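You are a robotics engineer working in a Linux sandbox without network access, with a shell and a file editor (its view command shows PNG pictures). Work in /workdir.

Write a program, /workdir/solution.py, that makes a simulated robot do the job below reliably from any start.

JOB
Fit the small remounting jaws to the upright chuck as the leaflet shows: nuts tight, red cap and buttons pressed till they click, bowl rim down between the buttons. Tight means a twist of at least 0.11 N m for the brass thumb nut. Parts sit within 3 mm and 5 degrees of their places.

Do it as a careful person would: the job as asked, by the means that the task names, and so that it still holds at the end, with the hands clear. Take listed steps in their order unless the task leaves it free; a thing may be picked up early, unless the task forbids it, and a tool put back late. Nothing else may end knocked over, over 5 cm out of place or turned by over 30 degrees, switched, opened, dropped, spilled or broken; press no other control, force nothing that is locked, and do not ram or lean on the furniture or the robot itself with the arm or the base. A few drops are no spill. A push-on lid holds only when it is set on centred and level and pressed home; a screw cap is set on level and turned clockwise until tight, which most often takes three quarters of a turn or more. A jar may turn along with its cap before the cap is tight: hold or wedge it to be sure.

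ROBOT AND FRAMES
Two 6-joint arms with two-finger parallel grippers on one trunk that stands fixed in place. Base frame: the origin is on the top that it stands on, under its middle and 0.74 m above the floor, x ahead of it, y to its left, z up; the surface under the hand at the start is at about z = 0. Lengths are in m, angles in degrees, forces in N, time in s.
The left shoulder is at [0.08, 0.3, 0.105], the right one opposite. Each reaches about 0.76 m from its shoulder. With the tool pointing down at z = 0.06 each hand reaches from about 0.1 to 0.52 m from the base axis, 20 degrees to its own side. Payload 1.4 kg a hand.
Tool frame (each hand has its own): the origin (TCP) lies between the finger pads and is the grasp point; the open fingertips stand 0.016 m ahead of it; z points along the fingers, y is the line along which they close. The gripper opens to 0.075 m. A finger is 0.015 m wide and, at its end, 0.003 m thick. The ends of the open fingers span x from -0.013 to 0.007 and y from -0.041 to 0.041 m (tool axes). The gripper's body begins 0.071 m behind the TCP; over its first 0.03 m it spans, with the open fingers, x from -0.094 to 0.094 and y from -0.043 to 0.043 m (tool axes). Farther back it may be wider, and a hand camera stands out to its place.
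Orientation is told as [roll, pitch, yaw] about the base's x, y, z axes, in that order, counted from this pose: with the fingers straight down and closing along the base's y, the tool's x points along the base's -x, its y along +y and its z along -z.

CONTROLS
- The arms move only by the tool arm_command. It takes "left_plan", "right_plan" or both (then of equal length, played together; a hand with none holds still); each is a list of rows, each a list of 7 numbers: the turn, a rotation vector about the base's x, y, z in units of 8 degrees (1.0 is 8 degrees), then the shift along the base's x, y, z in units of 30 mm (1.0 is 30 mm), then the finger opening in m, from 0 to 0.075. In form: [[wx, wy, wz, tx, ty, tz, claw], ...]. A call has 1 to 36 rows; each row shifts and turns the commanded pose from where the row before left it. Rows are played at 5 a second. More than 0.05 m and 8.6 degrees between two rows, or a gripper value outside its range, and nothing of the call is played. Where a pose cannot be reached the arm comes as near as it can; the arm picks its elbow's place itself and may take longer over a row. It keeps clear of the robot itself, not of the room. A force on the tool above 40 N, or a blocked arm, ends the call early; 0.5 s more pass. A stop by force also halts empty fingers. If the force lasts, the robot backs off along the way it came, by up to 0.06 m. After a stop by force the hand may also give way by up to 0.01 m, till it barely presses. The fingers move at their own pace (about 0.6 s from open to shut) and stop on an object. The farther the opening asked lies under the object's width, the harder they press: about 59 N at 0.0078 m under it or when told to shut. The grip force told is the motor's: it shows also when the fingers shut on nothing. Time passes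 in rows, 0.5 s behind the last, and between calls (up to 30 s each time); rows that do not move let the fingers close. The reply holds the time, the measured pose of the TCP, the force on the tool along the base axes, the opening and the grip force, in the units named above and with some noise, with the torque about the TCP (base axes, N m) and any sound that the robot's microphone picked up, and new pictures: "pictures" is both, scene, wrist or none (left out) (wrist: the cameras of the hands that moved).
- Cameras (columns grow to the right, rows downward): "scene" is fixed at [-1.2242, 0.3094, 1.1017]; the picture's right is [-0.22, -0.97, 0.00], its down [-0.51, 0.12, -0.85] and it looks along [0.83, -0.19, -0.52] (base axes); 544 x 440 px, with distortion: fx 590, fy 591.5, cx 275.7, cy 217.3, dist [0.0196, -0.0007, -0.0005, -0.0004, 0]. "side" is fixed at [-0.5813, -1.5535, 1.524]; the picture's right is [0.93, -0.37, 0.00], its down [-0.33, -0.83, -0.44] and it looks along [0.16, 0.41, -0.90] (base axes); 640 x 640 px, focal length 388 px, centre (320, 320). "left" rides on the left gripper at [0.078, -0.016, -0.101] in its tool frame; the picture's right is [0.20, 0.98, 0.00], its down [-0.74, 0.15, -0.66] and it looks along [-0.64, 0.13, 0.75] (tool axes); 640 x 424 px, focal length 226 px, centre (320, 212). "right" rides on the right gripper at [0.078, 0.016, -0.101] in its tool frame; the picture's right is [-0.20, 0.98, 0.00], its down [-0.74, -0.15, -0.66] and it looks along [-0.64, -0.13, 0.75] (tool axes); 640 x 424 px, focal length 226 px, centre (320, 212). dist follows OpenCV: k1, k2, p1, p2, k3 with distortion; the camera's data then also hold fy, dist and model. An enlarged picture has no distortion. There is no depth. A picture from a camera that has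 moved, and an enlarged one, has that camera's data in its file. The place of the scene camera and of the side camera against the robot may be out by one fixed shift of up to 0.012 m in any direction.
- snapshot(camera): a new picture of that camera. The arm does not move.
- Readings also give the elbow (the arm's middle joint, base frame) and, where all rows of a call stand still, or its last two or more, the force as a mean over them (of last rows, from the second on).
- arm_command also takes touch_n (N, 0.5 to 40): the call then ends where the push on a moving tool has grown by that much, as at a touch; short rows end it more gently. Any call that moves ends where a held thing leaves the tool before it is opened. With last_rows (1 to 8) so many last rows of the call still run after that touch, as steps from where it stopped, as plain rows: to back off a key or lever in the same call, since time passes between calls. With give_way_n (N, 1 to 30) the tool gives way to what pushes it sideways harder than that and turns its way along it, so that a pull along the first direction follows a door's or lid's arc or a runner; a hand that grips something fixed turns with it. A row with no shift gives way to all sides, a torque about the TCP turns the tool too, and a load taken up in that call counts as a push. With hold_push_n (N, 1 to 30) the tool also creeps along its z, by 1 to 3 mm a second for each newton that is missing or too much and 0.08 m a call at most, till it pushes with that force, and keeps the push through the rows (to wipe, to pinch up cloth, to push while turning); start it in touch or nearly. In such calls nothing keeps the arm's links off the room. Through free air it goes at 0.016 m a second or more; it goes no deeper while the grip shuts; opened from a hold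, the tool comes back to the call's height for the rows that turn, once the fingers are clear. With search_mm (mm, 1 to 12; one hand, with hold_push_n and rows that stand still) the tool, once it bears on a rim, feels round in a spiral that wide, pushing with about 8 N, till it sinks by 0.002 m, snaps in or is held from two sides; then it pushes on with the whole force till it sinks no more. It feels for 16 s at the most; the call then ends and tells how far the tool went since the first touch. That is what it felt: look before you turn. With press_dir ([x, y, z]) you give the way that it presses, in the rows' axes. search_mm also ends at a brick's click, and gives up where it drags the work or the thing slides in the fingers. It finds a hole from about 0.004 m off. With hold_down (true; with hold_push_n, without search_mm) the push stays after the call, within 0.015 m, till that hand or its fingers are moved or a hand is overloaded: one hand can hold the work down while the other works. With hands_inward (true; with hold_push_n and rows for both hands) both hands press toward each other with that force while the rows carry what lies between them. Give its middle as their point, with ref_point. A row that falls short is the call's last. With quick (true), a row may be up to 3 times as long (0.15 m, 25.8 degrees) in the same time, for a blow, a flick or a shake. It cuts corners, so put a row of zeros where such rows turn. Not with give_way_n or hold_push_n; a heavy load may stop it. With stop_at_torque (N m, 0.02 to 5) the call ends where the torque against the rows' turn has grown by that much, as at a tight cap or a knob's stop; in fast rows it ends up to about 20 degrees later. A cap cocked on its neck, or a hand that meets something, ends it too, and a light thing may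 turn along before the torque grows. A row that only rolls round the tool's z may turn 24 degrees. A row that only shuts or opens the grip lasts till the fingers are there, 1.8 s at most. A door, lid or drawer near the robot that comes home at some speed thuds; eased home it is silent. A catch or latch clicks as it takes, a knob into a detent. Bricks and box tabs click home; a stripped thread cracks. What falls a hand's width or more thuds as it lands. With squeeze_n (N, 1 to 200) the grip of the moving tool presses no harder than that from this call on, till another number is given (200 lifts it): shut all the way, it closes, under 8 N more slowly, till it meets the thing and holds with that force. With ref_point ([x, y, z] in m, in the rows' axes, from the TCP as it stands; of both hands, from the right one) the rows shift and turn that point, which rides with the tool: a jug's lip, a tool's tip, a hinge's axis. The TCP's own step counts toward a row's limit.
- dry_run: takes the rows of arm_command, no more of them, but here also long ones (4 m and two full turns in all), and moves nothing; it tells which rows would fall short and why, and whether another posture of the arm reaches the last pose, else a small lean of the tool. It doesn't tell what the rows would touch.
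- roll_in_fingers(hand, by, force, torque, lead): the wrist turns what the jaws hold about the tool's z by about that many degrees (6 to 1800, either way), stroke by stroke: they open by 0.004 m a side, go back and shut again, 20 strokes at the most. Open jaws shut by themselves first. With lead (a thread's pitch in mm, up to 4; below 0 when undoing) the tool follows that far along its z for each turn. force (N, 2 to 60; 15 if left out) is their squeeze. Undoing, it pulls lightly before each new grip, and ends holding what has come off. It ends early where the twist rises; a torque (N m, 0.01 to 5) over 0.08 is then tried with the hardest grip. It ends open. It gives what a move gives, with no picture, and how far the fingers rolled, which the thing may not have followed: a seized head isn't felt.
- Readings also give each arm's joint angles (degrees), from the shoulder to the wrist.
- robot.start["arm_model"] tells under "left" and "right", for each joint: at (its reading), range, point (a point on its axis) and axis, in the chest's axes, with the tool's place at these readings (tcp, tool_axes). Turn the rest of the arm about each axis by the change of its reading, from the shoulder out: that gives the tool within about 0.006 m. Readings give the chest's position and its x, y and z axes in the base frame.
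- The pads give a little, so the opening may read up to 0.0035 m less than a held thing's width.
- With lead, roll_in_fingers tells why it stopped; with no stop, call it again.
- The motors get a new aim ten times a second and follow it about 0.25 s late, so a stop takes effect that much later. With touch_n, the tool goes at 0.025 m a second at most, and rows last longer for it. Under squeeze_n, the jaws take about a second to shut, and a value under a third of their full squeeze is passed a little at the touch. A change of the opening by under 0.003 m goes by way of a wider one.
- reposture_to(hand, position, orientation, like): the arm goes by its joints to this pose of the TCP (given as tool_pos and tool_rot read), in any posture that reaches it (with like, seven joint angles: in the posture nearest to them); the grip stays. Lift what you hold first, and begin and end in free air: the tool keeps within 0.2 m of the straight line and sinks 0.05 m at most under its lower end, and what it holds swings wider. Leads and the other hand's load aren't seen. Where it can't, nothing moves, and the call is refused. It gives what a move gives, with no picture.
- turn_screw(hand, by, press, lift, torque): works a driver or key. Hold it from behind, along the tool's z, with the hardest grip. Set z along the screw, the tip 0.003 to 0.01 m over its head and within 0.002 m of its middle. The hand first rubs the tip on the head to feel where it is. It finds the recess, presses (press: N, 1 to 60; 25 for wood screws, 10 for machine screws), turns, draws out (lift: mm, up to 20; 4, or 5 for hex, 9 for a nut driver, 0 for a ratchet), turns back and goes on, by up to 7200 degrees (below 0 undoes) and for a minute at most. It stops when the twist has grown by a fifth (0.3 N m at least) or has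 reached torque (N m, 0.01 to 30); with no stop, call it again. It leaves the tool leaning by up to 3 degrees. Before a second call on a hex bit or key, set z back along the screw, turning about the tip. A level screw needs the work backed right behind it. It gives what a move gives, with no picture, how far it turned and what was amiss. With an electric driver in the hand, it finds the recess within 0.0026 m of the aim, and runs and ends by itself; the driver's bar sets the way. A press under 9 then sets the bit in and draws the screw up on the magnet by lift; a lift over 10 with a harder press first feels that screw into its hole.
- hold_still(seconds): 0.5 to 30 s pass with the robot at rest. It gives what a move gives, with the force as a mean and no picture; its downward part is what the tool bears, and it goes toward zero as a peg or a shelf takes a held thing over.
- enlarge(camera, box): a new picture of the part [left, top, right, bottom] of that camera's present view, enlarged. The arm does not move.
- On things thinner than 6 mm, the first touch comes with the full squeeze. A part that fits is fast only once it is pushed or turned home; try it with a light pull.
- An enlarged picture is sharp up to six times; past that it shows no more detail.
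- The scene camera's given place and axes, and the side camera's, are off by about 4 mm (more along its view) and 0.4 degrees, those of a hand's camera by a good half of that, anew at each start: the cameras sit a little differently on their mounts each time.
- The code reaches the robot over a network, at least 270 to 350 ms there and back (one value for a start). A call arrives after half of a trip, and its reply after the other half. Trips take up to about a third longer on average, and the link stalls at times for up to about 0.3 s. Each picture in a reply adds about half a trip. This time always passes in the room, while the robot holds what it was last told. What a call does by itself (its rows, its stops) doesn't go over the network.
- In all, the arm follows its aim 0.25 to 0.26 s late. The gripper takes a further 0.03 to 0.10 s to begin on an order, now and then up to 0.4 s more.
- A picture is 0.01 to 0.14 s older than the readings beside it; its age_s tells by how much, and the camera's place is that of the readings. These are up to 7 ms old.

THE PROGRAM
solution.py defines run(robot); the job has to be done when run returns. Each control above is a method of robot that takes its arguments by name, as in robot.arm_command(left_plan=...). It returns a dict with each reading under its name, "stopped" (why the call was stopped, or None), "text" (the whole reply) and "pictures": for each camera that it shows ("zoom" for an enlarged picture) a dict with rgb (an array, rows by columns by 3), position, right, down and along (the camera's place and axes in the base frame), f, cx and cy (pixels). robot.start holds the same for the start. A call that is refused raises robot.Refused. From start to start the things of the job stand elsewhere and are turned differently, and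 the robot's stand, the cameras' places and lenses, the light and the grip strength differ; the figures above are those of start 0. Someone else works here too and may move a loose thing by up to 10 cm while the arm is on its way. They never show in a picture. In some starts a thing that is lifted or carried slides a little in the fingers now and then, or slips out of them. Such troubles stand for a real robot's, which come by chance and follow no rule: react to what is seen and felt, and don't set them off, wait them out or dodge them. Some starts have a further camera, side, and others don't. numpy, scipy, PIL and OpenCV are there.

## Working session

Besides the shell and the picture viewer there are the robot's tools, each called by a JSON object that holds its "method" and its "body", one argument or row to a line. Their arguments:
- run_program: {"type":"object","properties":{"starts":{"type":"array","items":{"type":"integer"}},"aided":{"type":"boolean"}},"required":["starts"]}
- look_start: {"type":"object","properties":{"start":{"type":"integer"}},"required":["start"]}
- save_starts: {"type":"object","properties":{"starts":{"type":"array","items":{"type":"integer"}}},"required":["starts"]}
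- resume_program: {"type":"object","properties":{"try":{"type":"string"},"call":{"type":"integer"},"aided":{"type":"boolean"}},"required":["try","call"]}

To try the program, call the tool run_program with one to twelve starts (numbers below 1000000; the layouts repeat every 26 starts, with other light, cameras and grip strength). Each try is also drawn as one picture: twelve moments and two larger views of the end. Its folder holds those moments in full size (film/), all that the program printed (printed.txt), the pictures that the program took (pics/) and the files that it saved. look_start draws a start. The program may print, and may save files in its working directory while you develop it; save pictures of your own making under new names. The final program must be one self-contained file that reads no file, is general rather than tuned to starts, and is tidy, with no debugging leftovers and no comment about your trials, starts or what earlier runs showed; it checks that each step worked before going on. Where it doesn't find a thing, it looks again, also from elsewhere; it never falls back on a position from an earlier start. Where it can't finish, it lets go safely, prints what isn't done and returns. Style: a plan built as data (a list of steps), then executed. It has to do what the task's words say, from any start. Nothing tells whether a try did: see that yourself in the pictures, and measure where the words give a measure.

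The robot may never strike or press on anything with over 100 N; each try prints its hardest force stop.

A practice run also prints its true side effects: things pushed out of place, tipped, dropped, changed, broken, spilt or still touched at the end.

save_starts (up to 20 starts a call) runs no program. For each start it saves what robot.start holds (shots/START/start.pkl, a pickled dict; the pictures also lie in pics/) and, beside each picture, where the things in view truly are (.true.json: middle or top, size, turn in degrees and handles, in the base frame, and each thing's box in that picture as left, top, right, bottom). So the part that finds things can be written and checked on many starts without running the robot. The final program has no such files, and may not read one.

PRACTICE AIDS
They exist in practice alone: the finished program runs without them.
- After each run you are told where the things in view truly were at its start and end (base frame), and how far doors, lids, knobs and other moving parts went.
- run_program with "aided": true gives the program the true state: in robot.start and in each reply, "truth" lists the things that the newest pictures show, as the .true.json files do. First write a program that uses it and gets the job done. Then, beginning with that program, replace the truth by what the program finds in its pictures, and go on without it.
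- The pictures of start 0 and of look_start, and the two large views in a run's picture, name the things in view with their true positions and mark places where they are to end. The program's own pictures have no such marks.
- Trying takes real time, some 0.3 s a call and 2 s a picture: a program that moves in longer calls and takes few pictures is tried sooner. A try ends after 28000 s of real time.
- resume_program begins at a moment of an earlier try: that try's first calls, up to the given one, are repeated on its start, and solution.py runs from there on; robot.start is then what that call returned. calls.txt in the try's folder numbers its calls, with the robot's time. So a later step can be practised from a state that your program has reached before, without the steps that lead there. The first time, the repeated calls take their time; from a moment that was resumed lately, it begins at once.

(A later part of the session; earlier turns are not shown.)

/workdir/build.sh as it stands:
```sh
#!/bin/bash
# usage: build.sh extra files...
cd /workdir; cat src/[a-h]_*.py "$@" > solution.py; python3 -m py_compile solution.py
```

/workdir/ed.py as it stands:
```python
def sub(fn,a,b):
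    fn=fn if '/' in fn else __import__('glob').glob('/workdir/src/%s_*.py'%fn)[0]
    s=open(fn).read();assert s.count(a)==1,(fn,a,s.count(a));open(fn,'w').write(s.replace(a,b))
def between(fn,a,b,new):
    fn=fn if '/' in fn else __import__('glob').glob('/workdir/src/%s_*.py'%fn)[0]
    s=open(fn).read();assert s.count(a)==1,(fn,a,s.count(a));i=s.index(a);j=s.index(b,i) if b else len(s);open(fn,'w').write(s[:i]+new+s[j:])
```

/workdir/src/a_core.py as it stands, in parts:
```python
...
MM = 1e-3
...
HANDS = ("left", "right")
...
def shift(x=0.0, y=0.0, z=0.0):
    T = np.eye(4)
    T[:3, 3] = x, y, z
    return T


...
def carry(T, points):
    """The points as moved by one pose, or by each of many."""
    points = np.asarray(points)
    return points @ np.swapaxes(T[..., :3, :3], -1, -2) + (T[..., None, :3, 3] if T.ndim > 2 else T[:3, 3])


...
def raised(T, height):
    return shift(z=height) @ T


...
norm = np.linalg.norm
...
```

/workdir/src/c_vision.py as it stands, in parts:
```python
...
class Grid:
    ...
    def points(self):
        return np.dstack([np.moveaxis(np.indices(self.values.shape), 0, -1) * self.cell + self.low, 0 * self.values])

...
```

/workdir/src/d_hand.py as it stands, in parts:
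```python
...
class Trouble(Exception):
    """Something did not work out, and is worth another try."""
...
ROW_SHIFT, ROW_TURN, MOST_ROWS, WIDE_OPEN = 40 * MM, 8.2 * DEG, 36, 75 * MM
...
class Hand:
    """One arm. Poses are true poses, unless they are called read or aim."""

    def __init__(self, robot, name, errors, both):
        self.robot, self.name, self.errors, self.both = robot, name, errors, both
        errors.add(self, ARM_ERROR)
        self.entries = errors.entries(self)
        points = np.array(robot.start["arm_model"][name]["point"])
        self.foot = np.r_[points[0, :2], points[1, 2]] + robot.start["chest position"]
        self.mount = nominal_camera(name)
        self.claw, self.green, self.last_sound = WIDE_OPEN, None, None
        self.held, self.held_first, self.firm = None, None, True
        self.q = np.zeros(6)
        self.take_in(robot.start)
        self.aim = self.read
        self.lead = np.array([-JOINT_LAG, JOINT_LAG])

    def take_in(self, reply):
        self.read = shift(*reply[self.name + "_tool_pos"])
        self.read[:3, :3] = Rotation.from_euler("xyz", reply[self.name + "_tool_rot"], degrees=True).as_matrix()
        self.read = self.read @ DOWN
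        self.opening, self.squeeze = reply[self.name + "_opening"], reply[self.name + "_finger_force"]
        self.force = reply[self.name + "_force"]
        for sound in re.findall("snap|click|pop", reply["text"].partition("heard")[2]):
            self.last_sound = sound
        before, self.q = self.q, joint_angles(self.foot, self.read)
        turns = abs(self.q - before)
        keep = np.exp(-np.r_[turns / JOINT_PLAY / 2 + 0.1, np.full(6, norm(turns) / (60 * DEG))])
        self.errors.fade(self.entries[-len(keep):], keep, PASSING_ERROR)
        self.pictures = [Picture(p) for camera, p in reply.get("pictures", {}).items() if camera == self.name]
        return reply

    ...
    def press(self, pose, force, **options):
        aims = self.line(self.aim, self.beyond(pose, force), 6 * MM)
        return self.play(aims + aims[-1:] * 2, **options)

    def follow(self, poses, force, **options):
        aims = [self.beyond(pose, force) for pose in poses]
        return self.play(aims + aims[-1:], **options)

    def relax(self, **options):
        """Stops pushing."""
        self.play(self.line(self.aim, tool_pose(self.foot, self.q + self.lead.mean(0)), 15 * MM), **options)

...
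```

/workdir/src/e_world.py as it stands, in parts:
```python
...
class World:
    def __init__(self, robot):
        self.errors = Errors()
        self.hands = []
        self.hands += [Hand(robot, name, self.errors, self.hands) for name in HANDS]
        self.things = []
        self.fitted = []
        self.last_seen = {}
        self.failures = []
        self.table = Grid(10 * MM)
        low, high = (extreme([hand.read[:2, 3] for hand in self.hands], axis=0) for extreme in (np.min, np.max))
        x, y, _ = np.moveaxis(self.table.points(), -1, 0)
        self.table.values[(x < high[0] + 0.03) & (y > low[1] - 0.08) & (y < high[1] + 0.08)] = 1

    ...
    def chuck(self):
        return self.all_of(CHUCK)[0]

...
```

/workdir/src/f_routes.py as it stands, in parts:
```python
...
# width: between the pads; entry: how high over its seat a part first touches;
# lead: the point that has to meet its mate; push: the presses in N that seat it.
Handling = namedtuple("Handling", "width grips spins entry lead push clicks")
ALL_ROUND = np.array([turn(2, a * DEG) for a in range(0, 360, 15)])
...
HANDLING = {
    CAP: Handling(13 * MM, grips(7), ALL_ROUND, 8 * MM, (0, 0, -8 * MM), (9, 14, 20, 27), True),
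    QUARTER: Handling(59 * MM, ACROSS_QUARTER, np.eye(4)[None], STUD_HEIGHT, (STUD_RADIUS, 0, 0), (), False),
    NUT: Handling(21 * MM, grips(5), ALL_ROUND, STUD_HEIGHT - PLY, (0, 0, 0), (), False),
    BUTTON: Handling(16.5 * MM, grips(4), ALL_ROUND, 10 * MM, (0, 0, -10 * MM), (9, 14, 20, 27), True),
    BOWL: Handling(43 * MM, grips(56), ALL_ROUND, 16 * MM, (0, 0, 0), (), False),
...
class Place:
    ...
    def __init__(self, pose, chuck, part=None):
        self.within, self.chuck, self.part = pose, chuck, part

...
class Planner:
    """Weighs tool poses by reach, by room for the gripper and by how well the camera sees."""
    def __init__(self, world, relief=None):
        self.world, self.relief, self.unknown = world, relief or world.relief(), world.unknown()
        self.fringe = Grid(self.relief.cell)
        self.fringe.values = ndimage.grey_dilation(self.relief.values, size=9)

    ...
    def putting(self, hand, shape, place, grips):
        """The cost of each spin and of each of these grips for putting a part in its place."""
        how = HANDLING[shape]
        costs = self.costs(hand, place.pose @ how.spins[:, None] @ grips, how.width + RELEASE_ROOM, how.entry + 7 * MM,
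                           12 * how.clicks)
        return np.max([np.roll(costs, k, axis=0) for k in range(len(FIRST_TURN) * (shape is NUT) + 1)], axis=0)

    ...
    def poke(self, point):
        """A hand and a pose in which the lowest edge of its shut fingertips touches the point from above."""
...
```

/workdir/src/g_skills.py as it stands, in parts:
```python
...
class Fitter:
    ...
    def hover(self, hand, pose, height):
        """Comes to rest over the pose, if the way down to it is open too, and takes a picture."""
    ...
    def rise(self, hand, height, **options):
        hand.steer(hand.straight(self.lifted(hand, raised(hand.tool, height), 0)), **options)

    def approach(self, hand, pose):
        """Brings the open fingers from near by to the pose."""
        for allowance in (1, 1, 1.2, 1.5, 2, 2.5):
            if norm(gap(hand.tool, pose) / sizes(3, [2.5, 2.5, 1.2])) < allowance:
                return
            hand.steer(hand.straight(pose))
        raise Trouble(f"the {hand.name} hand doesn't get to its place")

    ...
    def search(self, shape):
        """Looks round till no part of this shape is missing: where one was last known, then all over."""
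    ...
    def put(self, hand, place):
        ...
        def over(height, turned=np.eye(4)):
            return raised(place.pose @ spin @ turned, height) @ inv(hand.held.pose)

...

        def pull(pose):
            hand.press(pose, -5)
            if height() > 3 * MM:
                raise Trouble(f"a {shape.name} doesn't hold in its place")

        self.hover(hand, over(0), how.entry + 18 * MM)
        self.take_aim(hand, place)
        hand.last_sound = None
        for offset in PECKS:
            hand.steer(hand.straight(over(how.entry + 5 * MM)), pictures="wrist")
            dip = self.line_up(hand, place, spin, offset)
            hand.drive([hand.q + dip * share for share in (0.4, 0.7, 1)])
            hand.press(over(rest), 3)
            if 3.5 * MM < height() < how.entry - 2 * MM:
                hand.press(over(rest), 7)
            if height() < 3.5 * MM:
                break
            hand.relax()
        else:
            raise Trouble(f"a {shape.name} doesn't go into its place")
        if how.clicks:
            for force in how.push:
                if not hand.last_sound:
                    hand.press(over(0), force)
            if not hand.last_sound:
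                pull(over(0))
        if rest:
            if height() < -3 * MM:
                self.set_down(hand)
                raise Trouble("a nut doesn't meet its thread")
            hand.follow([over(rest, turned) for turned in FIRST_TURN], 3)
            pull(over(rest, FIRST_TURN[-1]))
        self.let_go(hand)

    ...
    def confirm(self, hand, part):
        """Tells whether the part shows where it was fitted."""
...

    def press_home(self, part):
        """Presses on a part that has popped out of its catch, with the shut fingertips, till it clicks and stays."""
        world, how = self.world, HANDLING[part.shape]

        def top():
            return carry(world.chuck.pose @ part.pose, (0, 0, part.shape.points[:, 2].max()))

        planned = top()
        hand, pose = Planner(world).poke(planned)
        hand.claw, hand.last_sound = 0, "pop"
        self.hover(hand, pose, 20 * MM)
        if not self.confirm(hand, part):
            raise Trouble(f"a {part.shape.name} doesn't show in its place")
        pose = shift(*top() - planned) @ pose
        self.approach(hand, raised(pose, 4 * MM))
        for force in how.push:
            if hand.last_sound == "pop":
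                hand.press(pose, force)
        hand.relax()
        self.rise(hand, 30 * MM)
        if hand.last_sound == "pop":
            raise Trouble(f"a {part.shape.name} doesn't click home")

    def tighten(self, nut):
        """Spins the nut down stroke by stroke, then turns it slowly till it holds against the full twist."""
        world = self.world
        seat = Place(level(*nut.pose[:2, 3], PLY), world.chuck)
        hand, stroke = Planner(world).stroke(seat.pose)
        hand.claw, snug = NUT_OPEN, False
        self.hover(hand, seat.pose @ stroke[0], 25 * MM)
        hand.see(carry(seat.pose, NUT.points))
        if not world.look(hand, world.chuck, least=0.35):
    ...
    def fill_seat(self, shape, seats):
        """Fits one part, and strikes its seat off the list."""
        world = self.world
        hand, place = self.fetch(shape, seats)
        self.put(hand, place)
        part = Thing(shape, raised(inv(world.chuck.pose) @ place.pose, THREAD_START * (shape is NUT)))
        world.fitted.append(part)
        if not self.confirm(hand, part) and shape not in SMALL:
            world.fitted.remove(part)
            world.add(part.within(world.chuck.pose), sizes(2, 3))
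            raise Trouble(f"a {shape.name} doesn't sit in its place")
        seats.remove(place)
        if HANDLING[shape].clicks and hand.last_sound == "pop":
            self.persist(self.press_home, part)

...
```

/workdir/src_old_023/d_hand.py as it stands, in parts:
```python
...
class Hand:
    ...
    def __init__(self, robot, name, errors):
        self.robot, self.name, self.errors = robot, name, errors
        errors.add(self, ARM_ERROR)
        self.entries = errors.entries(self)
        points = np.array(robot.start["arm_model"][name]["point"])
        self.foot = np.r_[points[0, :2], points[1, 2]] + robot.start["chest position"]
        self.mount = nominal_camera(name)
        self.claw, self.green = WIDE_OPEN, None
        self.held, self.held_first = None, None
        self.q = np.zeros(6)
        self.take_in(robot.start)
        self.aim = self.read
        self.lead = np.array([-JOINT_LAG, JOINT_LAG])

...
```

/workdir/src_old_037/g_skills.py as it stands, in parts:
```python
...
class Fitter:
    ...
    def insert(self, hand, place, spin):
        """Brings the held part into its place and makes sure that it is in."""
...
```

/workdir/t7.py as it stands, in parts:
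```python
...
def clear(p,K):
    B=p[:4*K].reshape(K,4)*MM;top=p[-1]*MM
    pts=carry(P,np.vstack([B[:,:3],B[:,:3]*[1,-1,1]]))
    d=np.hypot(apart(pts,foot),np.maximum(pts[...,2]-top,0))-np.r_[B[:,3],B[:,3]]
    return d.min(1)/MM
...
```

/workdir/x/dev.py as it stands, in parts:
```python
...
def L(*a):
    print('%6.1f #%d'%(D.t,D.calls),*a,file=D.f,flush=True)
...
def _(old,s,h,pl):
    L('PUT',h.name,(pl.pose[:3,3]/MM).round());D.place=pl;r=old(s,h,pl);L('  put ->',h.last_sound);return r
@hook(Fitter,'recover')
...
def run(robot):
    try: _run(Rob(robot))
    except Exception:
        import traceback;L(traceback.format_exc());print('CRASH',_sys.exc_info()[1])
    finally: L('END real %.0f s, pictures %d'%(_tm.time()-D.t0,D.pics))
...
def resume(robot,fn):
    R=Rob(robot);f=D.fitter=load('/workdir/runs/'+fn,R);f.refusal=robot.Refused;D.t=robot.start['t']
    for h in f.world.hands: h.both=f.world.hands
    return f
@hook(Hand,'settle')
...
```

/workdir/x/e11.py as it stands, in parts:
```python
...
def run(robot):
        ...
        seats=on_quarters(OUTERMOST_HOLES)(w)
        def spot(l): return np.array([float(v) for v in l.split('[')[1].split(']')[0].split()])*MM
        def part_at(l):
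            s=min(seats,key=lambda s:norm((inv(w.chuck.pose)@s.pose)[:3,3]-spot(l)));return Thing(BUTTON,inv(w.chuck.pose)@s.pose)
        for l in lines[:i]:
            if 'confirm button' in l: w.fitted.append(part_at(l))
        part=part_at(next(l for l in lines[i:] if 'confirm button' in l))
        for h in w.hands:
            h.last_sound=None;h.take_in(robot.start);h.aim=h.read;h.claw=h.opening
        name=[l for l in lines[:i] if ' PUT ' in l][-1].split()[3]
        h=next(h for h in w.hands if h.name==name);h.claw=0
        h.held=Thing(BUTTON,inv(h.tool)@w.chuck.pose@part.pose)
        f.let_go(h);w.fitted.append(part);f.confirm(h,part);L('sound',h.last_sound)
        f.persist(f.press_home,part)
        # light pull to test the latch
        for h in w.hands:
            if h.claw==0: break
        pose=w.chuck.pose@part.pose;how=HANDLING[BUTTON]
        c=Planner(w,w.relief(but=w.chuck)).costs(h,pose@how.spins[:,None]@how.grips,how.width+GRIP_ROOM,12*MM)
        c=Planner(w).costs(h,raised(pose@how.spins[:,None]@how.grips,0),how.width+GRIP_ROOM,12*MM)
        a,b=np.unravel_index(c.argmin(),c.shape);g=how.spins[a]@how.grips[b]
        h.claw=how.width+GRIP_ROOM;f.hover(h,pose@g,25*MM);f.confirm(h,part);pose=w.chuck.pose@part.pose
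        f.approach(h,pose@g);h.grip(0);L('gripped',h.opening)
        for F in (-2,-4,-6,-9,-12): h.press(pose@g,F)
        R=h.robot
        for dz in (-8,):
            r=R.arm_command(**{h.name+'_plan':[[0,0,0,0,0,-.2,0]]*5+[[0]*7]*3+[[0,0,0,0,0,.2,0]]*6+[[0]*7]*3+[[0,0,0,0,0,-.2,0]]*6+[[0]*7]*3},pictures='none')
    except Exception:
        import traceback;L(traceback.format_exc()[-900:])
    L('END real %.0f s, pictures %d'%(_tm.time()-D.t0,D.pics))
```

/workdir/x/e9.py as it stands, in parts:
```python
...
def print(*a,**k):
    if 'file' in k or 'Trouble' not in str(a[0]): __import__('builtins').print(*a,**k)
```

{"method": "resume_program", "body": {
  "try": "044_start143",
  "call": 593
}}

```text
start 143: the program ran to its end; ended at 1271 s after 6 calls; force stops 0; side effects: rj button2 is still touched; picture: runs/049_start143/film.png
truly, at the start (base frame, m): small plywood quarter middle [0.146, -0.188, 0.006], turned 4.0 degrees; small plywood quarter middle [0.299, -0.244, 0.006], turned -96.0 degrees; small plywood quarter middle [0.401, -0.26, 0.006], turned -90.0 degrees; small plywood quarter middle [0.368, 0.193, 0.006], turned -87.0 degrees; rough ash bowl middle [0.504, 0.3, 0.032], turned -96.0 degrees; red dust cap middle [0.238, 0.105, 0.023], turned -85.0 degrees; brass thumb nut middle [0.162, 0.279, 0.025], turned -64.0 degrees; black jaw button middle [0.224, 0.272, 0.021], turned -85.0 degrees; black jaw button middle [0.266, 0.276, 0.021], turned -85.0 degrees; brass thumb nut middle [0.186, 0.227, 0.025], turned -85.0 degrees; black jaw button middle [0.227, 0.23, 0.021], turned -85.0 degrees; black jaw button middle [0.269, 0.234, 0.021], turned -85.0 degrees; brass thumb nut middle [0.176, 0.184, 0.025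], turned 116.0 degrees; black jaw button middle [0.231, 0.189, 0.021], turned -85.0 degrees; black jaw button middle [0.273, 0.192, 0.021], turned -85.0 degrees; brass thumb nut middle [0.192, 0.143, 0.025], turned -85.0 degrees
truly, at the end (base frame, m): small plywood quarter middle [0.248, -0.002, 0.078], turned 0.0 degrees; small plywood quarter middle [0.248, -0.118, 0.078], turned -180.0 degrees; small plywood quarter middle [0.19, -0.06, 0.078], turned 90.0 degrees; small plywood quarter middle [0.306, -0.06, 0.078], turned -90.0 degrees; rough ash bowl middle [0.504, 0.3, 0.032], turned -96.0 degrees; red dust cap middle [0.248, -0.06, 0.069], turned -101.0 degrees; brass thumb nut middle [0.248, -0.014, 0.091], turned -116.0 degrees; black jaw button middle [0.222, 0.273, 0.021], turned -85.0 degrees; black jaw button middle [0.264, 0.277, 0.021], turned -85.0 degrees; brass thumb nut middle [0.202, -0.06, 0.091], turned -140.0 degrees; black jaw button middle [0.28, 0.012, 0.097], turned -124.0 degrees; black jaw button middle [0.267, 0.235, 0.021], turned -85.0 degrees; brass thumb nut middle [0.294, -0.06, 0.091], turned 107.0 degrees; black jaw button middle [0.174, -0.091, 0.087], turned -124.0 degrees; black jaw button middle [0.218, -0.134, 0.087], turned -125.0 degrees; brass thumb nut middle [0.248, -0.106, 0.091], turned -94.0 degrees
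```

```bash
cd /workdir && cut -c1-200 runs/049_start143/log.txt | head -70
```

```text
1247.2 #1 (19, -23) [0.2803, 0.023, 0.1017] [0.9, -0.7, 6.1] None
1252.3 #2    << ['heard: pop']
1252.3 #2 (23, -23, 23) [0.2808, 0.0221, 0.1139] [-0.6, 1.5, 0.0] 'pop'
1257.4 #3 (-23, 23, -23) [0.2801, 0.0232, 0.1027] [0.2, 0.4, 1.4] None
1259.6 #4 (23,) [0.2805, 0.0226, 0.114] [-1.8, 1.2, -0.7] None
1263.3 #5 (-23, 23) [0.2809, 0.0226, 0.1163] [-1.8, 2.3, -0.6] None
1271.3 #6 (-23, 23, -23, 23, -23) [0.2817, 0.0212, 0.1112] [0.9, -1.4, 9.7] None
```

```bash
cd /workdir && cat > /tmp/p2.py <<'EOF'
import sys; sys.path.insert(0,'/workdir')
from ed import *
sub('d','''    def __init__(self, robot, name, errors, both):
        self.robot, self.name, self.errors, self.both = robot, name, errors, both
''','''    def __init__(self, robot, name, errors, sounds, both):
        self.robot, self.name, self.errors, self.sounds, self.both = robot, name, errors, sounds, both
''')
sub('d','self.claw, self.green, self.last_sound = WIDE_OPEN, None, None','self.claw, self.green = WIDE_OPEN, None')
sub('d','''        for sound in re.findall("snap|click|pop", reply["text"].partition("heard")[2]):
            self.last_sound = sound
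''','''        self.sounds += re.findall("snap|click|pop", str(reply.get("heard")))
''')
sub('e','''        self.hands = []
        self.hands += [Hand(robot, name, self.errors, self.hands) for name in HANDS]
''','''        self.sounds = []
        self.hands = []
        self.hands += [Hand(robot, name, self.errors, self.sounds, self.hands) for name in HANDS]
''')
sub('g','hand.last_sound = None','hand.sounds.clear()')
sub('g','''        if how.clicks:
            for force in how.push:
                if not hand.last_sound:
                    hand.press(over(0), force)
            if not hand.last_sound:
                pull(over(0))
''','''        if how.push and not hand.sounds and not hand.click(over(0), how.push):
            pull(over(0))
''')
sub('d','''    def follow(self, poses''','''    def click(self, pose, forces):
        """Presses harder and harder till something is heard, and tells whether it was."""
        before = len(self.sounds)
        for force in forces:
            self.press(pose, force)
            if len(self.sounds) > before:
                return True
        return False

    def follow(self, poses''')
between('g','    def press_home(self, part):','    def tighten(self, nut):','''    def press_home(self, part):
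        """Presses with the shut fingertips on a part that has popped out of its catch, so that it clicks in again."""
        world = self.world

        def top():
            return carry(world.chuck.pose @ part.pose, (0, 0, part.shape.points[:, 2].max()))

        planned = top()
        hand, pose = Planner(world).poke(planned)
        hand.claw = 0
        self.hover(hand, pose, 20 * MM)
        if not self.confirm(hand, part):
            raise Trouble(f"a {part.shape.name} doesn't show in its place")
        pose = shift(*top() - planned) @ pose
        self.approach(hand, raised(pose, 4 * MM))
        hand.click(pose, HANDLING[part.shape].push)
        hand.relax()
        self.rise(hand, 30 * MM)
        if world.sounds[-1] == "pop":
            raise Trouble(f"a {part.shape.name} doesn't click home")

''')
sub('g','''        if HANDLING[shape].clicks and hand.last_sound == "pop":''','''        if HANDLING[shape].push and "pop" in world.sounds:''')
sub('f','''# lead: the point that has to meet its mate; push: the presses in N that seat it.
Handling = namedtuple("Handling", "width grips spins entry lead push clicks")''','''# lead: the point that has to meet its mate; push: the presses in N to try till it clicks.
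Handling = namedtuple("Handling", "width grips spins entry lead push")''')
s=open('/workdir/src/f_routes.py').read()
s=s.replace(', (9, 14, 20, 27), True)',', (9, 14, 20, 27))').replace(', (), False)',', ())').replace('12 * how.clicks','12 * bool(how.push)')
open('/workdir/src/f_routes.py','w').write(s)
sub('/workdir/x/dev.py',"L('  put ->',h.last_sound)","L('  put ->',h.sounds)")
sub('/workdir/x/dev.py',"    for h in f.world.hands: h.both=f.world.hands\n","    f.world.sounds=[]\n    for h in f.world.hands: h.both=f.world.hands;h.sounds=f.world.sounds\n")
sub('/workdir/x/e11.py',"h.last_sound=None;","")
sub('/workdir/x/e11.py',"L('sound',h.last_sound)","L('sound',h.sounds)")
between('/workdir/x/e11.py',"        R=h.robot","    except Exception","")
EOF
python3 /tmp/p2.py && grep -n "clicks" src/*.py; ./build.sh && python3 tidy.py; ./build.sh x/dev.py x/e11.py
```

```text
src/f_routes.py:14:# lead: the point that has to meet its mate; push: the presses in N to try till it clicks.
src/g_skills.py:274:        """Presses with the shut fingertips on a part that has popped out of its catch, so that it clicks in again."""
1920 lines
```

{"method": "resume_program", "body": {
  "try": "044_start128",
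  "call": 600
}}

```text
start 128: the program ran to its end; ended at 1248 s after 21 calls; force stops 0; side effects: rj button2 is still touched; picture: runs/050_start128/film.png
truly, at the start (base frame, m): small plywood quarter middle [0.323, -0.331, 0.006], turned 119.0 degrees; small plywood quarter middle [0.469, -0.233, 0.006], turned -90.0 degrees; small plywood quarter middle [0.472, 0.007, 0.006], turned -98.0 degrees; rough ash bowl middle [0.593, 0.212, 0.032], turned -83.0 degrees; black jaw button middle [0.366, 0.096, 0.021], turned -64.0 degrees; button board middle [0.31, 0.115, 0.009], turned -64.0 degrees; leaflet middle [0.643, -0.16, 0.133], turned -90.0 degrees; padauk wedge middle [0.363, -0.615, 0.012], turned -90.0 degrees; maple wedge middle [0.293, -0.615, 0.012], turned -90.0 degrees; walnut floor disc middle [0.503, -0.65, 0.012], turned -90.0 degrees; maple wedge middle [0.363, -0.7, 0.012], turned -90.0 degrees; walnut wedge middle [0.293, -0.7, 0.012], turned -90.0 degrees
truly, at the end (base frame, m): small plywood quarter middle [0.348, -0.102, 0.078], turned 1.0 degrees; small plywood quarter middle [0.348, -0.218, 0.078], turned 180.0 degrees; small plywood quarter middle [0.29, -0.16, 0.078], turned 90.0 degrees; small plywood quarter middle [0.406, -0.16, 0.078], turned -90.0 degrees; rough ash bowl middle [0.593, 0.212, 0.032], turned -83.0 degrees; red dust cap middle [0.348, -0.16, 0.069], turned -94.0 degrees; brass thumb nut middle [0.348, -0.114, 0.091], turned -64.0 degrees; brass thumb nut middle [0.348, -0.206, 0.091], turned -88.0 degrees; black jaw button middle [0.42, -0.191, 0.107], turned -117.0 degrees; brass thumb nut middle [0.394, -0.16, 0.091], turned -94.0 degrees; black jaw button middle [0.379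, -0.234, 0.087], turned -117.0 degrees; black jaw button middle [0.422, -0.13, 0.087], turned -87.0 degrees; leaflet middle [0.643, -0.16, 0.133], turned -90.0 degrees; button board middle [0.308, 0.113, 0.009], turned -64.0 degrees; padauk wedge middle [0.363, -0.615, 0.012], turned -90.0 degrees
```

{"method": "resume_program", "body": {
  "try": "042_start121",
  "call": 679
}}

```text
start 121: the program ran to its end; ended at 1335 s after 23 calls; force stops 0; side effects: rj button1 is still touched; picture: runs/051_start121/film.png
truly, at the start (base frame, m): small plywood quarter middle [0.151, -0.145, 0.006], turned -141.0 degrees; small plywood quarter middle [0.471, -0.151, 0.006], turned -93.0 degrees; small plywood quarter middle [0.494, -0.325, 0.006], turned -97.0 degrees; small plywood quarter middle [0.424, 0.049, 0.006], turned -78.0 degrees; rough ash bowl middle [0.539, 0.246, 0.032], turned -84.0 degrees; red dust cap middle [0.283, -0.029, 0.023], turned -87.0 degrees; brass thumb nut middle [0.232, 0.137, 0.025], turned -87.0 degrees; black jaw button middle [0.274, 0.139, 0.021], turned -87.0 degrees; black jaw button middle [0.316, 0.141, 0.021], turned -87.0 degrees; brass thumb nut middle [0.235, 0.095, 0.025], turned -87.0 degrees; black jaw button middle [0.276, 0.097, 0.021], turned -87.0 degrees; black jaw button middle [0.318, 0.1, 0.021], turned -87.0 degrees; brass thumb nut middle [0.237, 0.053, 0.025], turned -87.0 degrees; black jaw button middle [0.279, 0.055, 0.021], turned -87.0 degrees; black jaw button middle [0.321, 0.058, 0.021], turned -87.0 degrees; brass thumb nut middle [0.239, 0.011, 0.025], turned -87.0 degrees
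truly, at the end (base frame, m): small plywood quarter middle [0.29, -0.16, 0.078], turned 90.0 degrees; small plywood quarter middle [0.348, -0.218, 0.078], turned -180.0 degrees; small plywood quarter middle [0.348, -0.102, 0.078], turned 0.0 degrees; small plywood quarter middle [0.406, -0.16, 0.078], turned -90.0 degrees; rough ash bowl middle [0.539, 0.246, 0.032], turned -84.0 degrees; red dust cap middle [0.348, -0.16, 0.069], turned -147.0 degrees; brass thumb nut middle [0.394, -0.16, 0.091], turned -112.0 degrees; black jaw button middle [0.274, 0.139, 0.021], turned -87.0 degrees; black jaw button middle [0.317, -0.087, 0.102], turned -115.0 degrees; brass thumb nut middle [0.348, -0.206, 0.091], turned -112.0 degrees; black jaw button middle [0.422, -0.13, 0.087], turned -126.0 degrees; black jaw button middle [0.379, -0.234, 0.087], turned -126.0 degrees; brass thumb nut middle [0.302, -0.16, 0.091], turned -94.0 degrees; black jaw button middle [0.274, -0.191, 0.087], turned -110.0 degrees; black jaw button middle [0.379, -0.086, 0.087], turned -110.0 degrees; brass thumb nut middle [0.348, -0.114, 0.091], turned -100.0 degrees
```

```bash
cd /workdir && for d in runs/050_* runs/051_*; do echo $d; grep -v "steer\|look" $d/log.txt | cut -c1-150 | head -40; done
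```

```text
runs/050_start128
1217.5 #4   measure button True q0.95 n42 [-0.09 -0.15 -0.06  0.52  0.2  -0.21]
1217.5 #4   confirm button True [ 74.3 -31.2  11.8] lean 0.2
1217.5 #4 sound ['pop', 'pop']
1217.5 #4 PRESS HOME button [ 74.3 -31.2  11.8]
1223.3 #7   measure button True q1.00 n42 [ 0.21 -0.29  0.13 -0.03  0.04  0.08]
1223.3 #7   confirm button True [ 74.3 -31.1  11.9] lean 0.5
1228.0 #9    << ['heard: snap']
1228.0 #9   press 9 F [-0.3, -0.42, 8.85] off [-0.14 -0.2   0.19  0.13 -0.57  2.61]
1231.4 #11   home ok
1236.0 #14   measure button True q1.00 n44 [-0.09 -0.02  0.25 -0.05 -0.04  0.06]
1236.0 #14   confirm button True [ 74.2 -31.1  11.9] lean 0.5
1240.4 #16 gripped 0.0162
1241.8 #17   press -2 F [0.7, -0.04, -1.9] off [ 0.01 -0.41 -0.14  1.55  0.72  0.35]
1243.3 #18   press -4 F [-0.6, 0.09, -4.15] off [ 0.11 -0.39 -0.23  1.55  0.31  0.55]
1244.8 #19   press -6 F [0.73, 0.45, -5.84] off [ 0.11 -0.39 -0.13  1.25  0.83  0.74]
1246.4 #20    << ['heard: pop']
1246.4 #20   press -9 F [1.2, 0.04, -0.56] off [ 0.46 -1.74 -0.1   0.85  0.45 14.51]
1248.1 #21   press -12 F [-0.54, 0.0, -1.56] off [ 0.61 -2.02 -0.08 -0.14  0.1  20.54]
1248.1 #21 END real 710 s, pictures 6
runs/051_start121
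1296.0 #4   measure button True q0.95 n42 [-0.22  0.27 -0.09  0.19  0.14  0.3 ]
1296.0 #4   confirm button True [-30.4  74.2  12.3] lean 0.3
1296.0 #4 sound ['pop', 'pop']
1296.0 #4 PRESS HOME button [-30.4  74.2  12.3]
1309.5 #8   measure button True q1.00 n44 [-0.38 -0.29  0.19 -0.16  0.13  0.03]
1309.5 #8   confirm button True [-30.5  74.   12.3] lean 0.6
1314.2 #10    << ['heard: snap']
1314.2 #10   press 9 F [1.11, 0.6, 10.92] off [-0.07  0.03  0.35  0.05 -1.36  2.22]
1317.5 #12   home ok
1322.3 #15   measure button True q1.00 n44 [ 0.38 -0.1  -0.28 -0.03 -0.03 -0.01]
1322.3 #15   confirm button True [-30.5  74.   12.3] lean 0.2
1328.0 #18 gripped 0.0164
1329.4 #19   press -2 F [0.33, 0.24, -0.01] off [-0.07 -0.09  0.07  0.61  0.37  1.03]
1330.9 #20   press -4 F [0.95, 0.36, -1.78] off [-0.08 -0.23  0.06  0.21  0.58  1.14]
1332.3 #21   press -6 F [-0.08, -0.74, -4.22] off [-0.01 -0.17  0.07  0.12  0.47  1.13]
1333.8 #22    << ['heard: pop']
1333.8 #22   press -9 F [0.23, 0.44, -1.11] off [ 0.44 -0.69  0.08  0.57  0.18  9.21]
1335.2 #23   press -12 F [-0.14, 0.1, -1.38] off [ 0.89 -1.22  0.08 -0.47 -0.82 15.6 ]
1335.2 #23 END real 860 s, pictures 6
```

```bash
cd /workdir && ls runs | tail -3; for r in 044_start169 044_start127 044_start143; do echo == $r; grep -B3 -A1 "TROUBLE" runs/$r/log.txt | cut -c1-210 | head -50; done
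```

```text
049_start143
050_start128
051_start121
== 044_start169
 418.4 #188   confirm nut True [ 0.3 47.  18.2] lean 0.6
 418.4 #188 SHOVE nut [160. 283.   7.]
 418.4 #189    << ["left hand would fall short: row 16 (row 16: the arm would meet the robot's body; short by 0.037 m and 0.0 degrees; no clear posture reaches the last pose from here; it does with the tool tur
 418.4 #189 TROUBLE the left hand can't get there
 422.8 #191 SHOVE nut [160. 283.   7.]
 422.8 #192    << ['left hand would fall short: row 20, 26 (row 20: joint 4 at its end (1 is at the shoulder); short by 0.006 m and 4.0 degrees; no clear posture reaches the last pose from here; it does with th
 422.8 #192 TROUBLE the left hand can't get there
 425.6 #194 SHOVE nut [160. 283.   7.]
--
 432.7 #199   lies? nut [441. 268.  20.] lean 145
 432.7 #200   lies? nut [464. 244.  17.] lean 135
 432.7 #201   lies? nut [441. 280.  18.] lean 146
 432.7 #201 TROUBLE a nut is not where it was
 446.2 #203 VISIT right [160. 181. 117.] [ 76.  18.   3. -68.  12.   7.]
 448.5 #204    << ["left hand out of reach, approached as far as the arm can: row 6 (row 6: the arm would meet the robot's body; short by 0.009 m and 5.0 degrees)"]
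 448.5 #204 TROUBLE the left hand stopped: out of reach
 451.3 #206 VISIT right [212. 194. 117.] [ 66.  34. -24. -44.  37.  42.]
 452.5 #207    << ["left hand out of reach, approached as far as the arm can: row 1 (row 1: the arm would meet the robot's body; short by 0.009 m and 6.0 degrees)"]
 452.5 #207 TROUBLE the left hand stopped: out of reach
 454.8 #209 VISIT right [134. 184. 117.] [ 83.  17.   4. -69.  -4.  -8.]
 456.0 #210    << ["left hand out of reach, approached as far as the arm can: row 1 (row 1: the arm would meet the robot's body; short by 0.005 m and 2.0 degrees)"]
 456.0 #210 TROUBLE the left hand stopped: out of reach
 458.1 #212 VISIT left [206. 199. 156.] [-32. -24.  26. -15.   2.   4.]
== 044_start127
 234.0 #109   lies? quarter [ 195. -315.    0.] lean 1
 234.0 #110   lies? quarter [ 102. -229.    1.] lean 0
 234.0 #110   found quarter [ 146. -267.    7.] lean 0 q0.97 n159 [0.1  0.01 0.06 0.16 0.5  0.27]
 234.0 #110 TROUBLE a quarter is not where it was
 239.1 #112 PICK left quarter [ 146. -267.    7.] lean 0 tilt 41 q [-75.  43. -16. -66. -22. -28.] real 313
 239.1 #113    << ['left hand would fall short: row 14 (row 14: the arm would meet the other arm; short by 0.019 m and 0.0 degrees; no clear posture reaches the last pose from here; it does with the tool turned
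 239.1 #113 TROUBLE the left hand can't get there
 241.5 #115 PICK left quarter [ 146. -267.    7.] lean 0 tilt 41 q [-75.  58. -45. -42. -34. -50.] real 314
 241.5 #116    << ['left hand would fall short: row 15, 16 (row 15: the arm would meet the other arm; short by 0.01 m and 1.0 degrees; no clear posture reaches the last pose from here; it does with the tool tur
 241.5 #116 TROUBLE the left hand can't get there
 243.9 #118 PICK left quarter [ 146. -267.    7.] lean 0 tilt 41 q [-75.  43. -16. -66. -22. -28.] real 316
 243.9 #119    << ['left hand would fall short: row 14 (row 14: the arm would meet the other arm; short by 0.019 m and 0.0 degrees; no clear posture reaches the last pose from here; it does with the tool turned
 243.9 #119 TROUBLE the left hand can't get there
 246.2 #121 SHOVE quarter [ 146. -267.    7.]
== 044_start143
 450.0 #217   confirm nut True [-45.8   0.4  18. ] lean 0.3
 450.0 #217 PICK left nut [170. 274.  25.] lean 0 tilt 5 q [ -3. -31.  57. -27.   3.  35.] real 578
 450.0 #218    << ["left hand would fall short: row 26 (row 26: the arm would meet the robot's body; short by 0.006 m and 0.0 degrees; no clear posture reaches the last pose from here; it does with the tool tur
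 450.0 #218 TROUBLE the left hand can't get there
 453.7 #220 PICK left nut [170. 274.  25.] lean 0 tilt 5 q [ -6. -30.  56. -28.   2.  23.] real 581
```

```bash
cd /workdir && grep -v "steer\|look \|lies?\|hold \|aim tip\|measure" runs/044_start169/log.txt | awk '$1>100 && $1<620' | cut -c1-190 | grep -v "press\|follow" | head -90; echo; grep -v "steer\|look \|lies?\|hold \|aim tip\|measure" runs/044_start127/log.txt | awk '$1>200 && $1<330' | cut -c1-190 | head -50
```

```text
 106.2 #30    << ['heard: snap']
 111.0 #33   put -> True
 111.0 #34   confirm cap True [ 0.1  0.  -8.1] lean 2.4
 111.0 #34 STEP quarter
 111.0 #34 PICK left quarter [ 141. -192.    6.] lean 0 tilt 20 q [-79.  51. -35. -24.  18.  60.] real 151
 134.6 #43   held [-0.03 -0.02  0.71  1.01  1.21  0.21] op 0.0588
 134.6 #43 PUT left [246. -66.  72.]
 155.7 #55   put -> False
 155.7 #56   confirm quarter True [-0.7 -0.5  2.8] lean 3.8
 155.7 #56 PICK right quarter [ 293. -250.    6.] lean 0 tilt 5 q [ 18.   1.  38. -42.   6.  63.] real 197
 178.0 #64   held [ 0.38 -0.08  1.44 -1.01 -1.01  0.78] op 0.0582
 178.0 #64 PUT right [246. -66.  72.]
 198.5 #76   put -> False
 198.5 #77   confirm quarter True [0.5 0.4 2.7] lean 3.5
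 198.5 #77 PICK right quarter [ 396. -268.    6.] lean 0 tilt 5 q [  2.  19.  17. -37.  -4. -94.] real 241
 214.2 #84   held [-0.43 -0.19 -0.72 -1.25  0.81  1.07] op 0.0584
 214.2 #84 PUT right [246. -66.  72.]
 236.1 #95   put -> False
 236.1 #96   confirm quarter True [0.4 0.  3.3] lean 3.4
 236.1 #96 PICK left quarter [372. 183.   6.] lean 0 tilt 5 q [-23.  21.  15. -36.  -4. -65.] real 286
 258.9 #105   held [-0.08  0.28 -1.91 -1.64  1.    0.43] op 0.0583
 258.9 #105 PUT left [246. -66.  72.]
 280.0 #117   put -> False
 280.0 #118   confirm quarter True [ 0.4 -0.1  3.2] lean 4.3
 280.0 #118 STEP nut
 280.0 #118 PICK right nut [181. 178.  25.] lean 0 tilt 20 q [ 77.  41. -23. -41.   2.  -3.] real 332
 305.5 #129   held [ 0.02 -0.09  0.06 -1.23 -0.09 -0.91] op 0.0206
 305.5 #129 PUT right [ 245. -112.   84.]
 330.9 #143   put -> False
 330.9 #144   confirm nut True [ -0.5 -45.7  18.3] lean 0.5
 330.9 #144 PICK left nut [192. 221.  25.] lean 0 tilt 12 q [-28. -27.  54. -35.   6.  29.] real 381
 351.9 #152   held [ 0.24 -0.3   0.04 -0.51 -0.06 -1.04] op 0.0205
 351.9 #152 PUT left [200. -65.  84.]
 375.3 #164   put -> False
 375.3 #165   confirm nut True [-45.6   0.6  18.5] lean 0.9
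 375.3 #165 PICK left nut [169. 274.  25.] lean 0 tilt 5 q [ -4. -31.  57. -27.   4.  35.] real 428
 392.9 #173   held [ 0.2  -0.11  0.14 -0.53 -0.11 -1.23] op 0.0208
 392.9 #173 PUT left [247. -20.  84.]
 418.4 #187   put -> False
 418.4 #188   confirm nut True [ 0.3 47.  18.2] lean 0.6
 418.4 #188 SHOVE nut [160. 283.   7.]
 418.4 #189    << ["left hand would fall short: row 16 (row 16: the arm would meet the robot's body; short by 0.037 m and 0.0 degrees; no clear posture reaches the last pose from here; it do
 418.4 #189 TROUBLE the left hand can't get there
 422.8 #191 SHOVE nut [160. 283.   7.]
 422.8 #192    << ['left hand would fall short: row 20, 26 (row 20: joint 4 at its end (1 is at the shoulder); short by 0.006 m and 4.0 degrees; no clear posture reaches the last pose from h
 422.8 #192 TROUBLE the left hand can't get there
 425.6 #194 SHOVE nut [160. 283.   7.]
 432.7 #201 TROUBLE a nut is not where it was
 446.2 #203 VISIT right [160. 181. 117.] [ 76.  18.   3. -68.  12.   7.]
 448.5 #204    << ["left hand out of reach, approached as far as the arm can: row 6 (row 6: the arm would meet the robot's body; short by 0.009 m and 5.0 degrees)"]
 448.5 #204 TROUBLE the left hand stopped: out of reach
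 451.3 #206 VISIT right [212. 194. 117.] [ 66.  34. -24. -44.  37.  42.]
 452.5 #207    << ["left hand out of reach, approached as far as the arm can: row 1 (row 1: the arm would meet the robot's body; short by 0.009 m and 6.0 degrees)"]
 452.5 #207 TROUBLE the left hand stopped: out of reach
 454.8 #209 VISIT right [134. 184. 117.] [ 83.  17.   4. -69.  -4.  -8.]
 456.0 #210    << ["left hand out of reach, approached as far as the arm can: row 1 (row 1: the arm would meet the robot's body; short by 0.005 m and 2.0 degrees)"]
 456.0 #210 TROUBLE the left hand stopped: out of reach
 458.1 #212 VISIT left [206. 199. 156.] [-32. -24.  26. -15.   2.   4.]
 461.7 #214   found nut [195. 138.  26.] lean 1 q0.96 n90 [-0.09  0.07  0.   -0.11  0.13  0.24]
 461.7 #214 PICK right nut [195. 138.  26.] lean 1 tilt 11 q [ 74.  42. -25. -31.   3.   1.] real 522
 485.6 #222   held [ 0.22 -0.35 -0.01 -0.95 -0.05 -2.  ] op 0.0207
 485.6 #222 PUT right [292. -67.  85.]
 514.5 #240   put -> False
 514.5 #241   confirm nut True [45.4  0.5 18.2] lean 0.4
 514.5 #241 STEP tighten
 514.5 #241 TIGHTEN right 240.0 tilt 5

 214.3 #99   press 3 F [2.09, 1.56, 4.68] off [-0.61  0.31  0.53 -0.75 -0.71]
 218.7 #102   put -> False
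 218.7 #103   confirm quarter True [0.3 0.2 3.1] lean 3.9
 218.7 #103 PICK left quarter [ 176. -216.    6.] lean 0 tilt 20 q [-74.  50. -34. -37. -10. -31.] real 296
 234.0 #110   found quarter [ 146. -267.    7.] lean 0 q0.97 n159 [0.1  0.01 0.06 0.16 0.5  0.27]
 234.0 #110 TROUBLE a quarter is not where it was
 239.1 #112 PICK left quarter [ 146. -267.    7.] lean 0 tilt 41 q [-75.  43. -16. -66. -22. -28.] real 313
 239.1 #113    << ['left hand would fall short: row 14 (row 14: the arm would meet the other arm; short by 0.019 m and 0.0 degrees; no clear posture reaches the last pose from here; it does 
 239.1 #113 TROUBLE the left hand can't get there
 241.5 #115 PICK left quarter [ 146. -267.    7.] lean 0 tilt 41 q [-75.  58. -45. -42. -34. -50.] real 314
 241.5 #116    << ['left hand would fall short: row 15, 16 (row 15: the arm would meet the other arm; short by 0.01 m and 1.0 degrees; no clear posture reaches the last pose from here; it do
 241.5 #116 TROUBLE the left hand can't get there
 243.9 #118 PICK left quarter [ 146. -267.    7.] lean 0 tilt 41 q [-75.  43. -16. -66. -22. -28.] real 316
 243.9 #119    << ['left hand would fall short: row 14 (row 14: the arm would meet the other arm; short by 0.019 m and 0.0 degrees; no clear posture reaches the last pose from here; it does 
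 243.9 #119 TROUBLE the left hand can't get there
 246.2 #121 SHOVE quarter [ 146. -267.    7.]
 269.2 #128   shoved True [ 0.15 -0.26  0.  ]
 269.2 #128 VISIT left [ 149. -194.  132.] [-79.  35. -32. -36.  -5. -10.]
 281.5 #131   found quarter [ 128. -224.    6.] lean 0 q0.99 n181 [-0.13  0.09 12.53  1.39 -5.33  0.32]
 281.5 #131 PICK left quarter [ 128. -224.    6.] lean 0 tilt 34 q [-75.  43. -20. -50. -26. -46.] real 347
 298.6 #140   held [-0.43  0.01 -1.43 -1.46  1.31  1.4 ] op 0.0586
 298.6 #140 PUT left [339.  40.  72.]
 312.2 #147   press 3 F [0.67, -1.37, 0.85] off [-0.24  0.02 -0.14 -0.45  2.95]
 316.9 #150   put -> False
 316.9 #151   confirm quarter True [ 0.1 -0.7  3.1] lean 4.4
 316.9 #151 STEP nut
 316.9 #151 PICK left nut [231. 249.  25.] lean 0 tilt 12 q [-17. -21.  50. -43.   4.  16.] real 384
```

View /workdir/runs/044_start169/film.png

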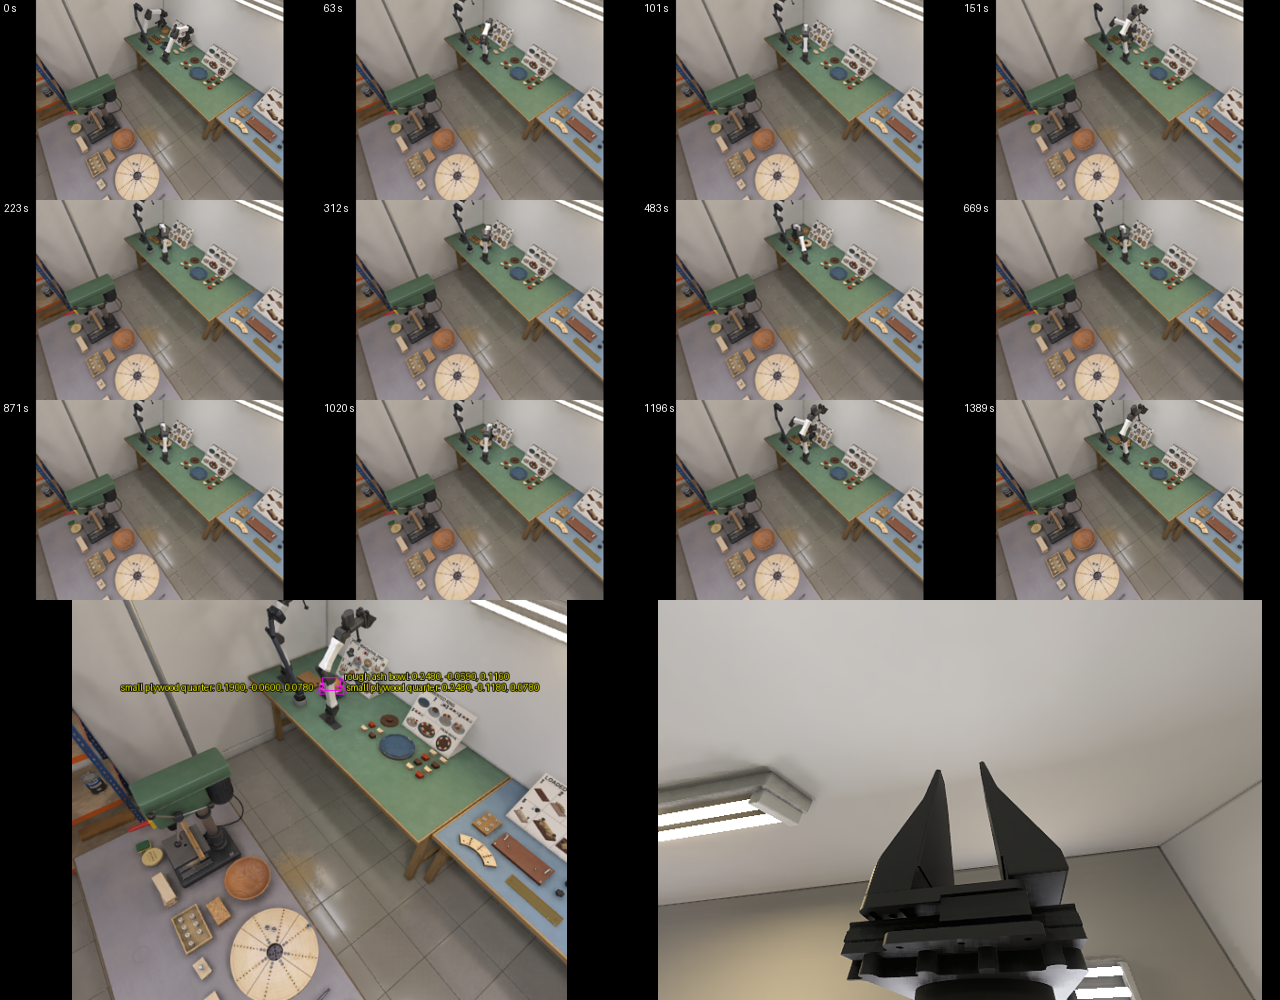

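```bash
cd /workdir && cat > t40.py <<'EOF'
import glob,re,numpy as np
for fn in sorted(glob.glob('runs/037_*/log.txt')+glob.glob('runs/04[24]_*/log.txt')):
    F=[]
    for l in open(fn):
        if 'STEP' in l: break
        m=re.search(r'found (nut|button|cap) \[(.*?)\] lean (\d+) (q\S+ n\d+)',l)
        if m: F.append((m[1],np.array(m[2].split(),float),m[4],l.split()[1]))
    for i,(s,p,q,c) in enumerate(F):
        for s2,p2,q2,c2 in F[:i]:
            d=np.linalg.norm((p-p2)[:2])
            if d<30 and d>5: print(fn[5:-8],s,p,q,c,'|',s2,p2,q2,c2,'d %.1f'%d)
EOF
python3 t40.py | head -40; grep -h TROUBLE runs/037_*/log.txt runs/04[24]_*/log.txt | cut -d' ' -f3- | sed 's/^.*TROUBLE //' | sed 's/left\|right/X/' | sort | uniq -c | sort -rn | head -30
```

```text
042_start123 button [390. 156.  21.] q0.71 n24 #10 | button [401. 132.  21.] q1.00 n44 #7 d 26.4
042_start123 button [352.  70.  21.] q0.98 n43 #10 | button [358.  91.  21.] q1.00 n44 #7 d 21.8
042_start123 button [352.  70.  21.] q0.98 n43 #10 | button [357.  49.  21.] q1.00 n44 #7 d 21.6
044_start169 nut [172. 276.  25.] q0.72 n48 #6 | nut [163. 285.   7.] q0.92 n44 #6 d 12.7
     31 the X hand can't get there
     17 the X hand stopped: stopped in row 13 (left hand): the arm was blocked; the commanded pose is now the measured one
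      8 the X hand stopped: stopped in row 13 (left hand): the arm was blocked (forearm on something outside); the commanded pose is now the measured one
      8 a quarter is not where it was
      4 a nut doesn't hold in its place
      3 the X hand stopped: out of reach
      2 the X hand stopped: stopped in row 9 (right hand): the held thing left the tool; the commanded pose is now the measured one
      2 the X hand stopped: stopped in row 14 (left hand): the arm was blocked; the commanded pose is now the measured one
      2 the X hand stopped: stopped in row 14 (left hand): the arm was blocked (forearm on something outside); the commanded pose is now the measured one
      2 the X hand doesn't get to its place
      2 a nut is not where it was
      2 a button is not where it was
      2 a button doesn't go into its place
      1 the X hand stopped: stopped in row 8 (right hand): the held thing left the tool; the commanded pose is now the measured one
      1 the X hand stopped: stopped in row 8 (left hand): the held thing left the tool; the commanded pose is now the measured one
      1 the X hand stopped: stopped in row 14 (right hand): the held thing left the tool; the commanded pose is now the measured one
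      1 the X hand stopped: stopped in row 13 (right hand): the held thing left the tool; the commanded pose is now the measured one
      1 a quarter has turned in the fingers
      1 a quarter doesn't show in the fingers as it should
      1 a button has turned in the fingers
```

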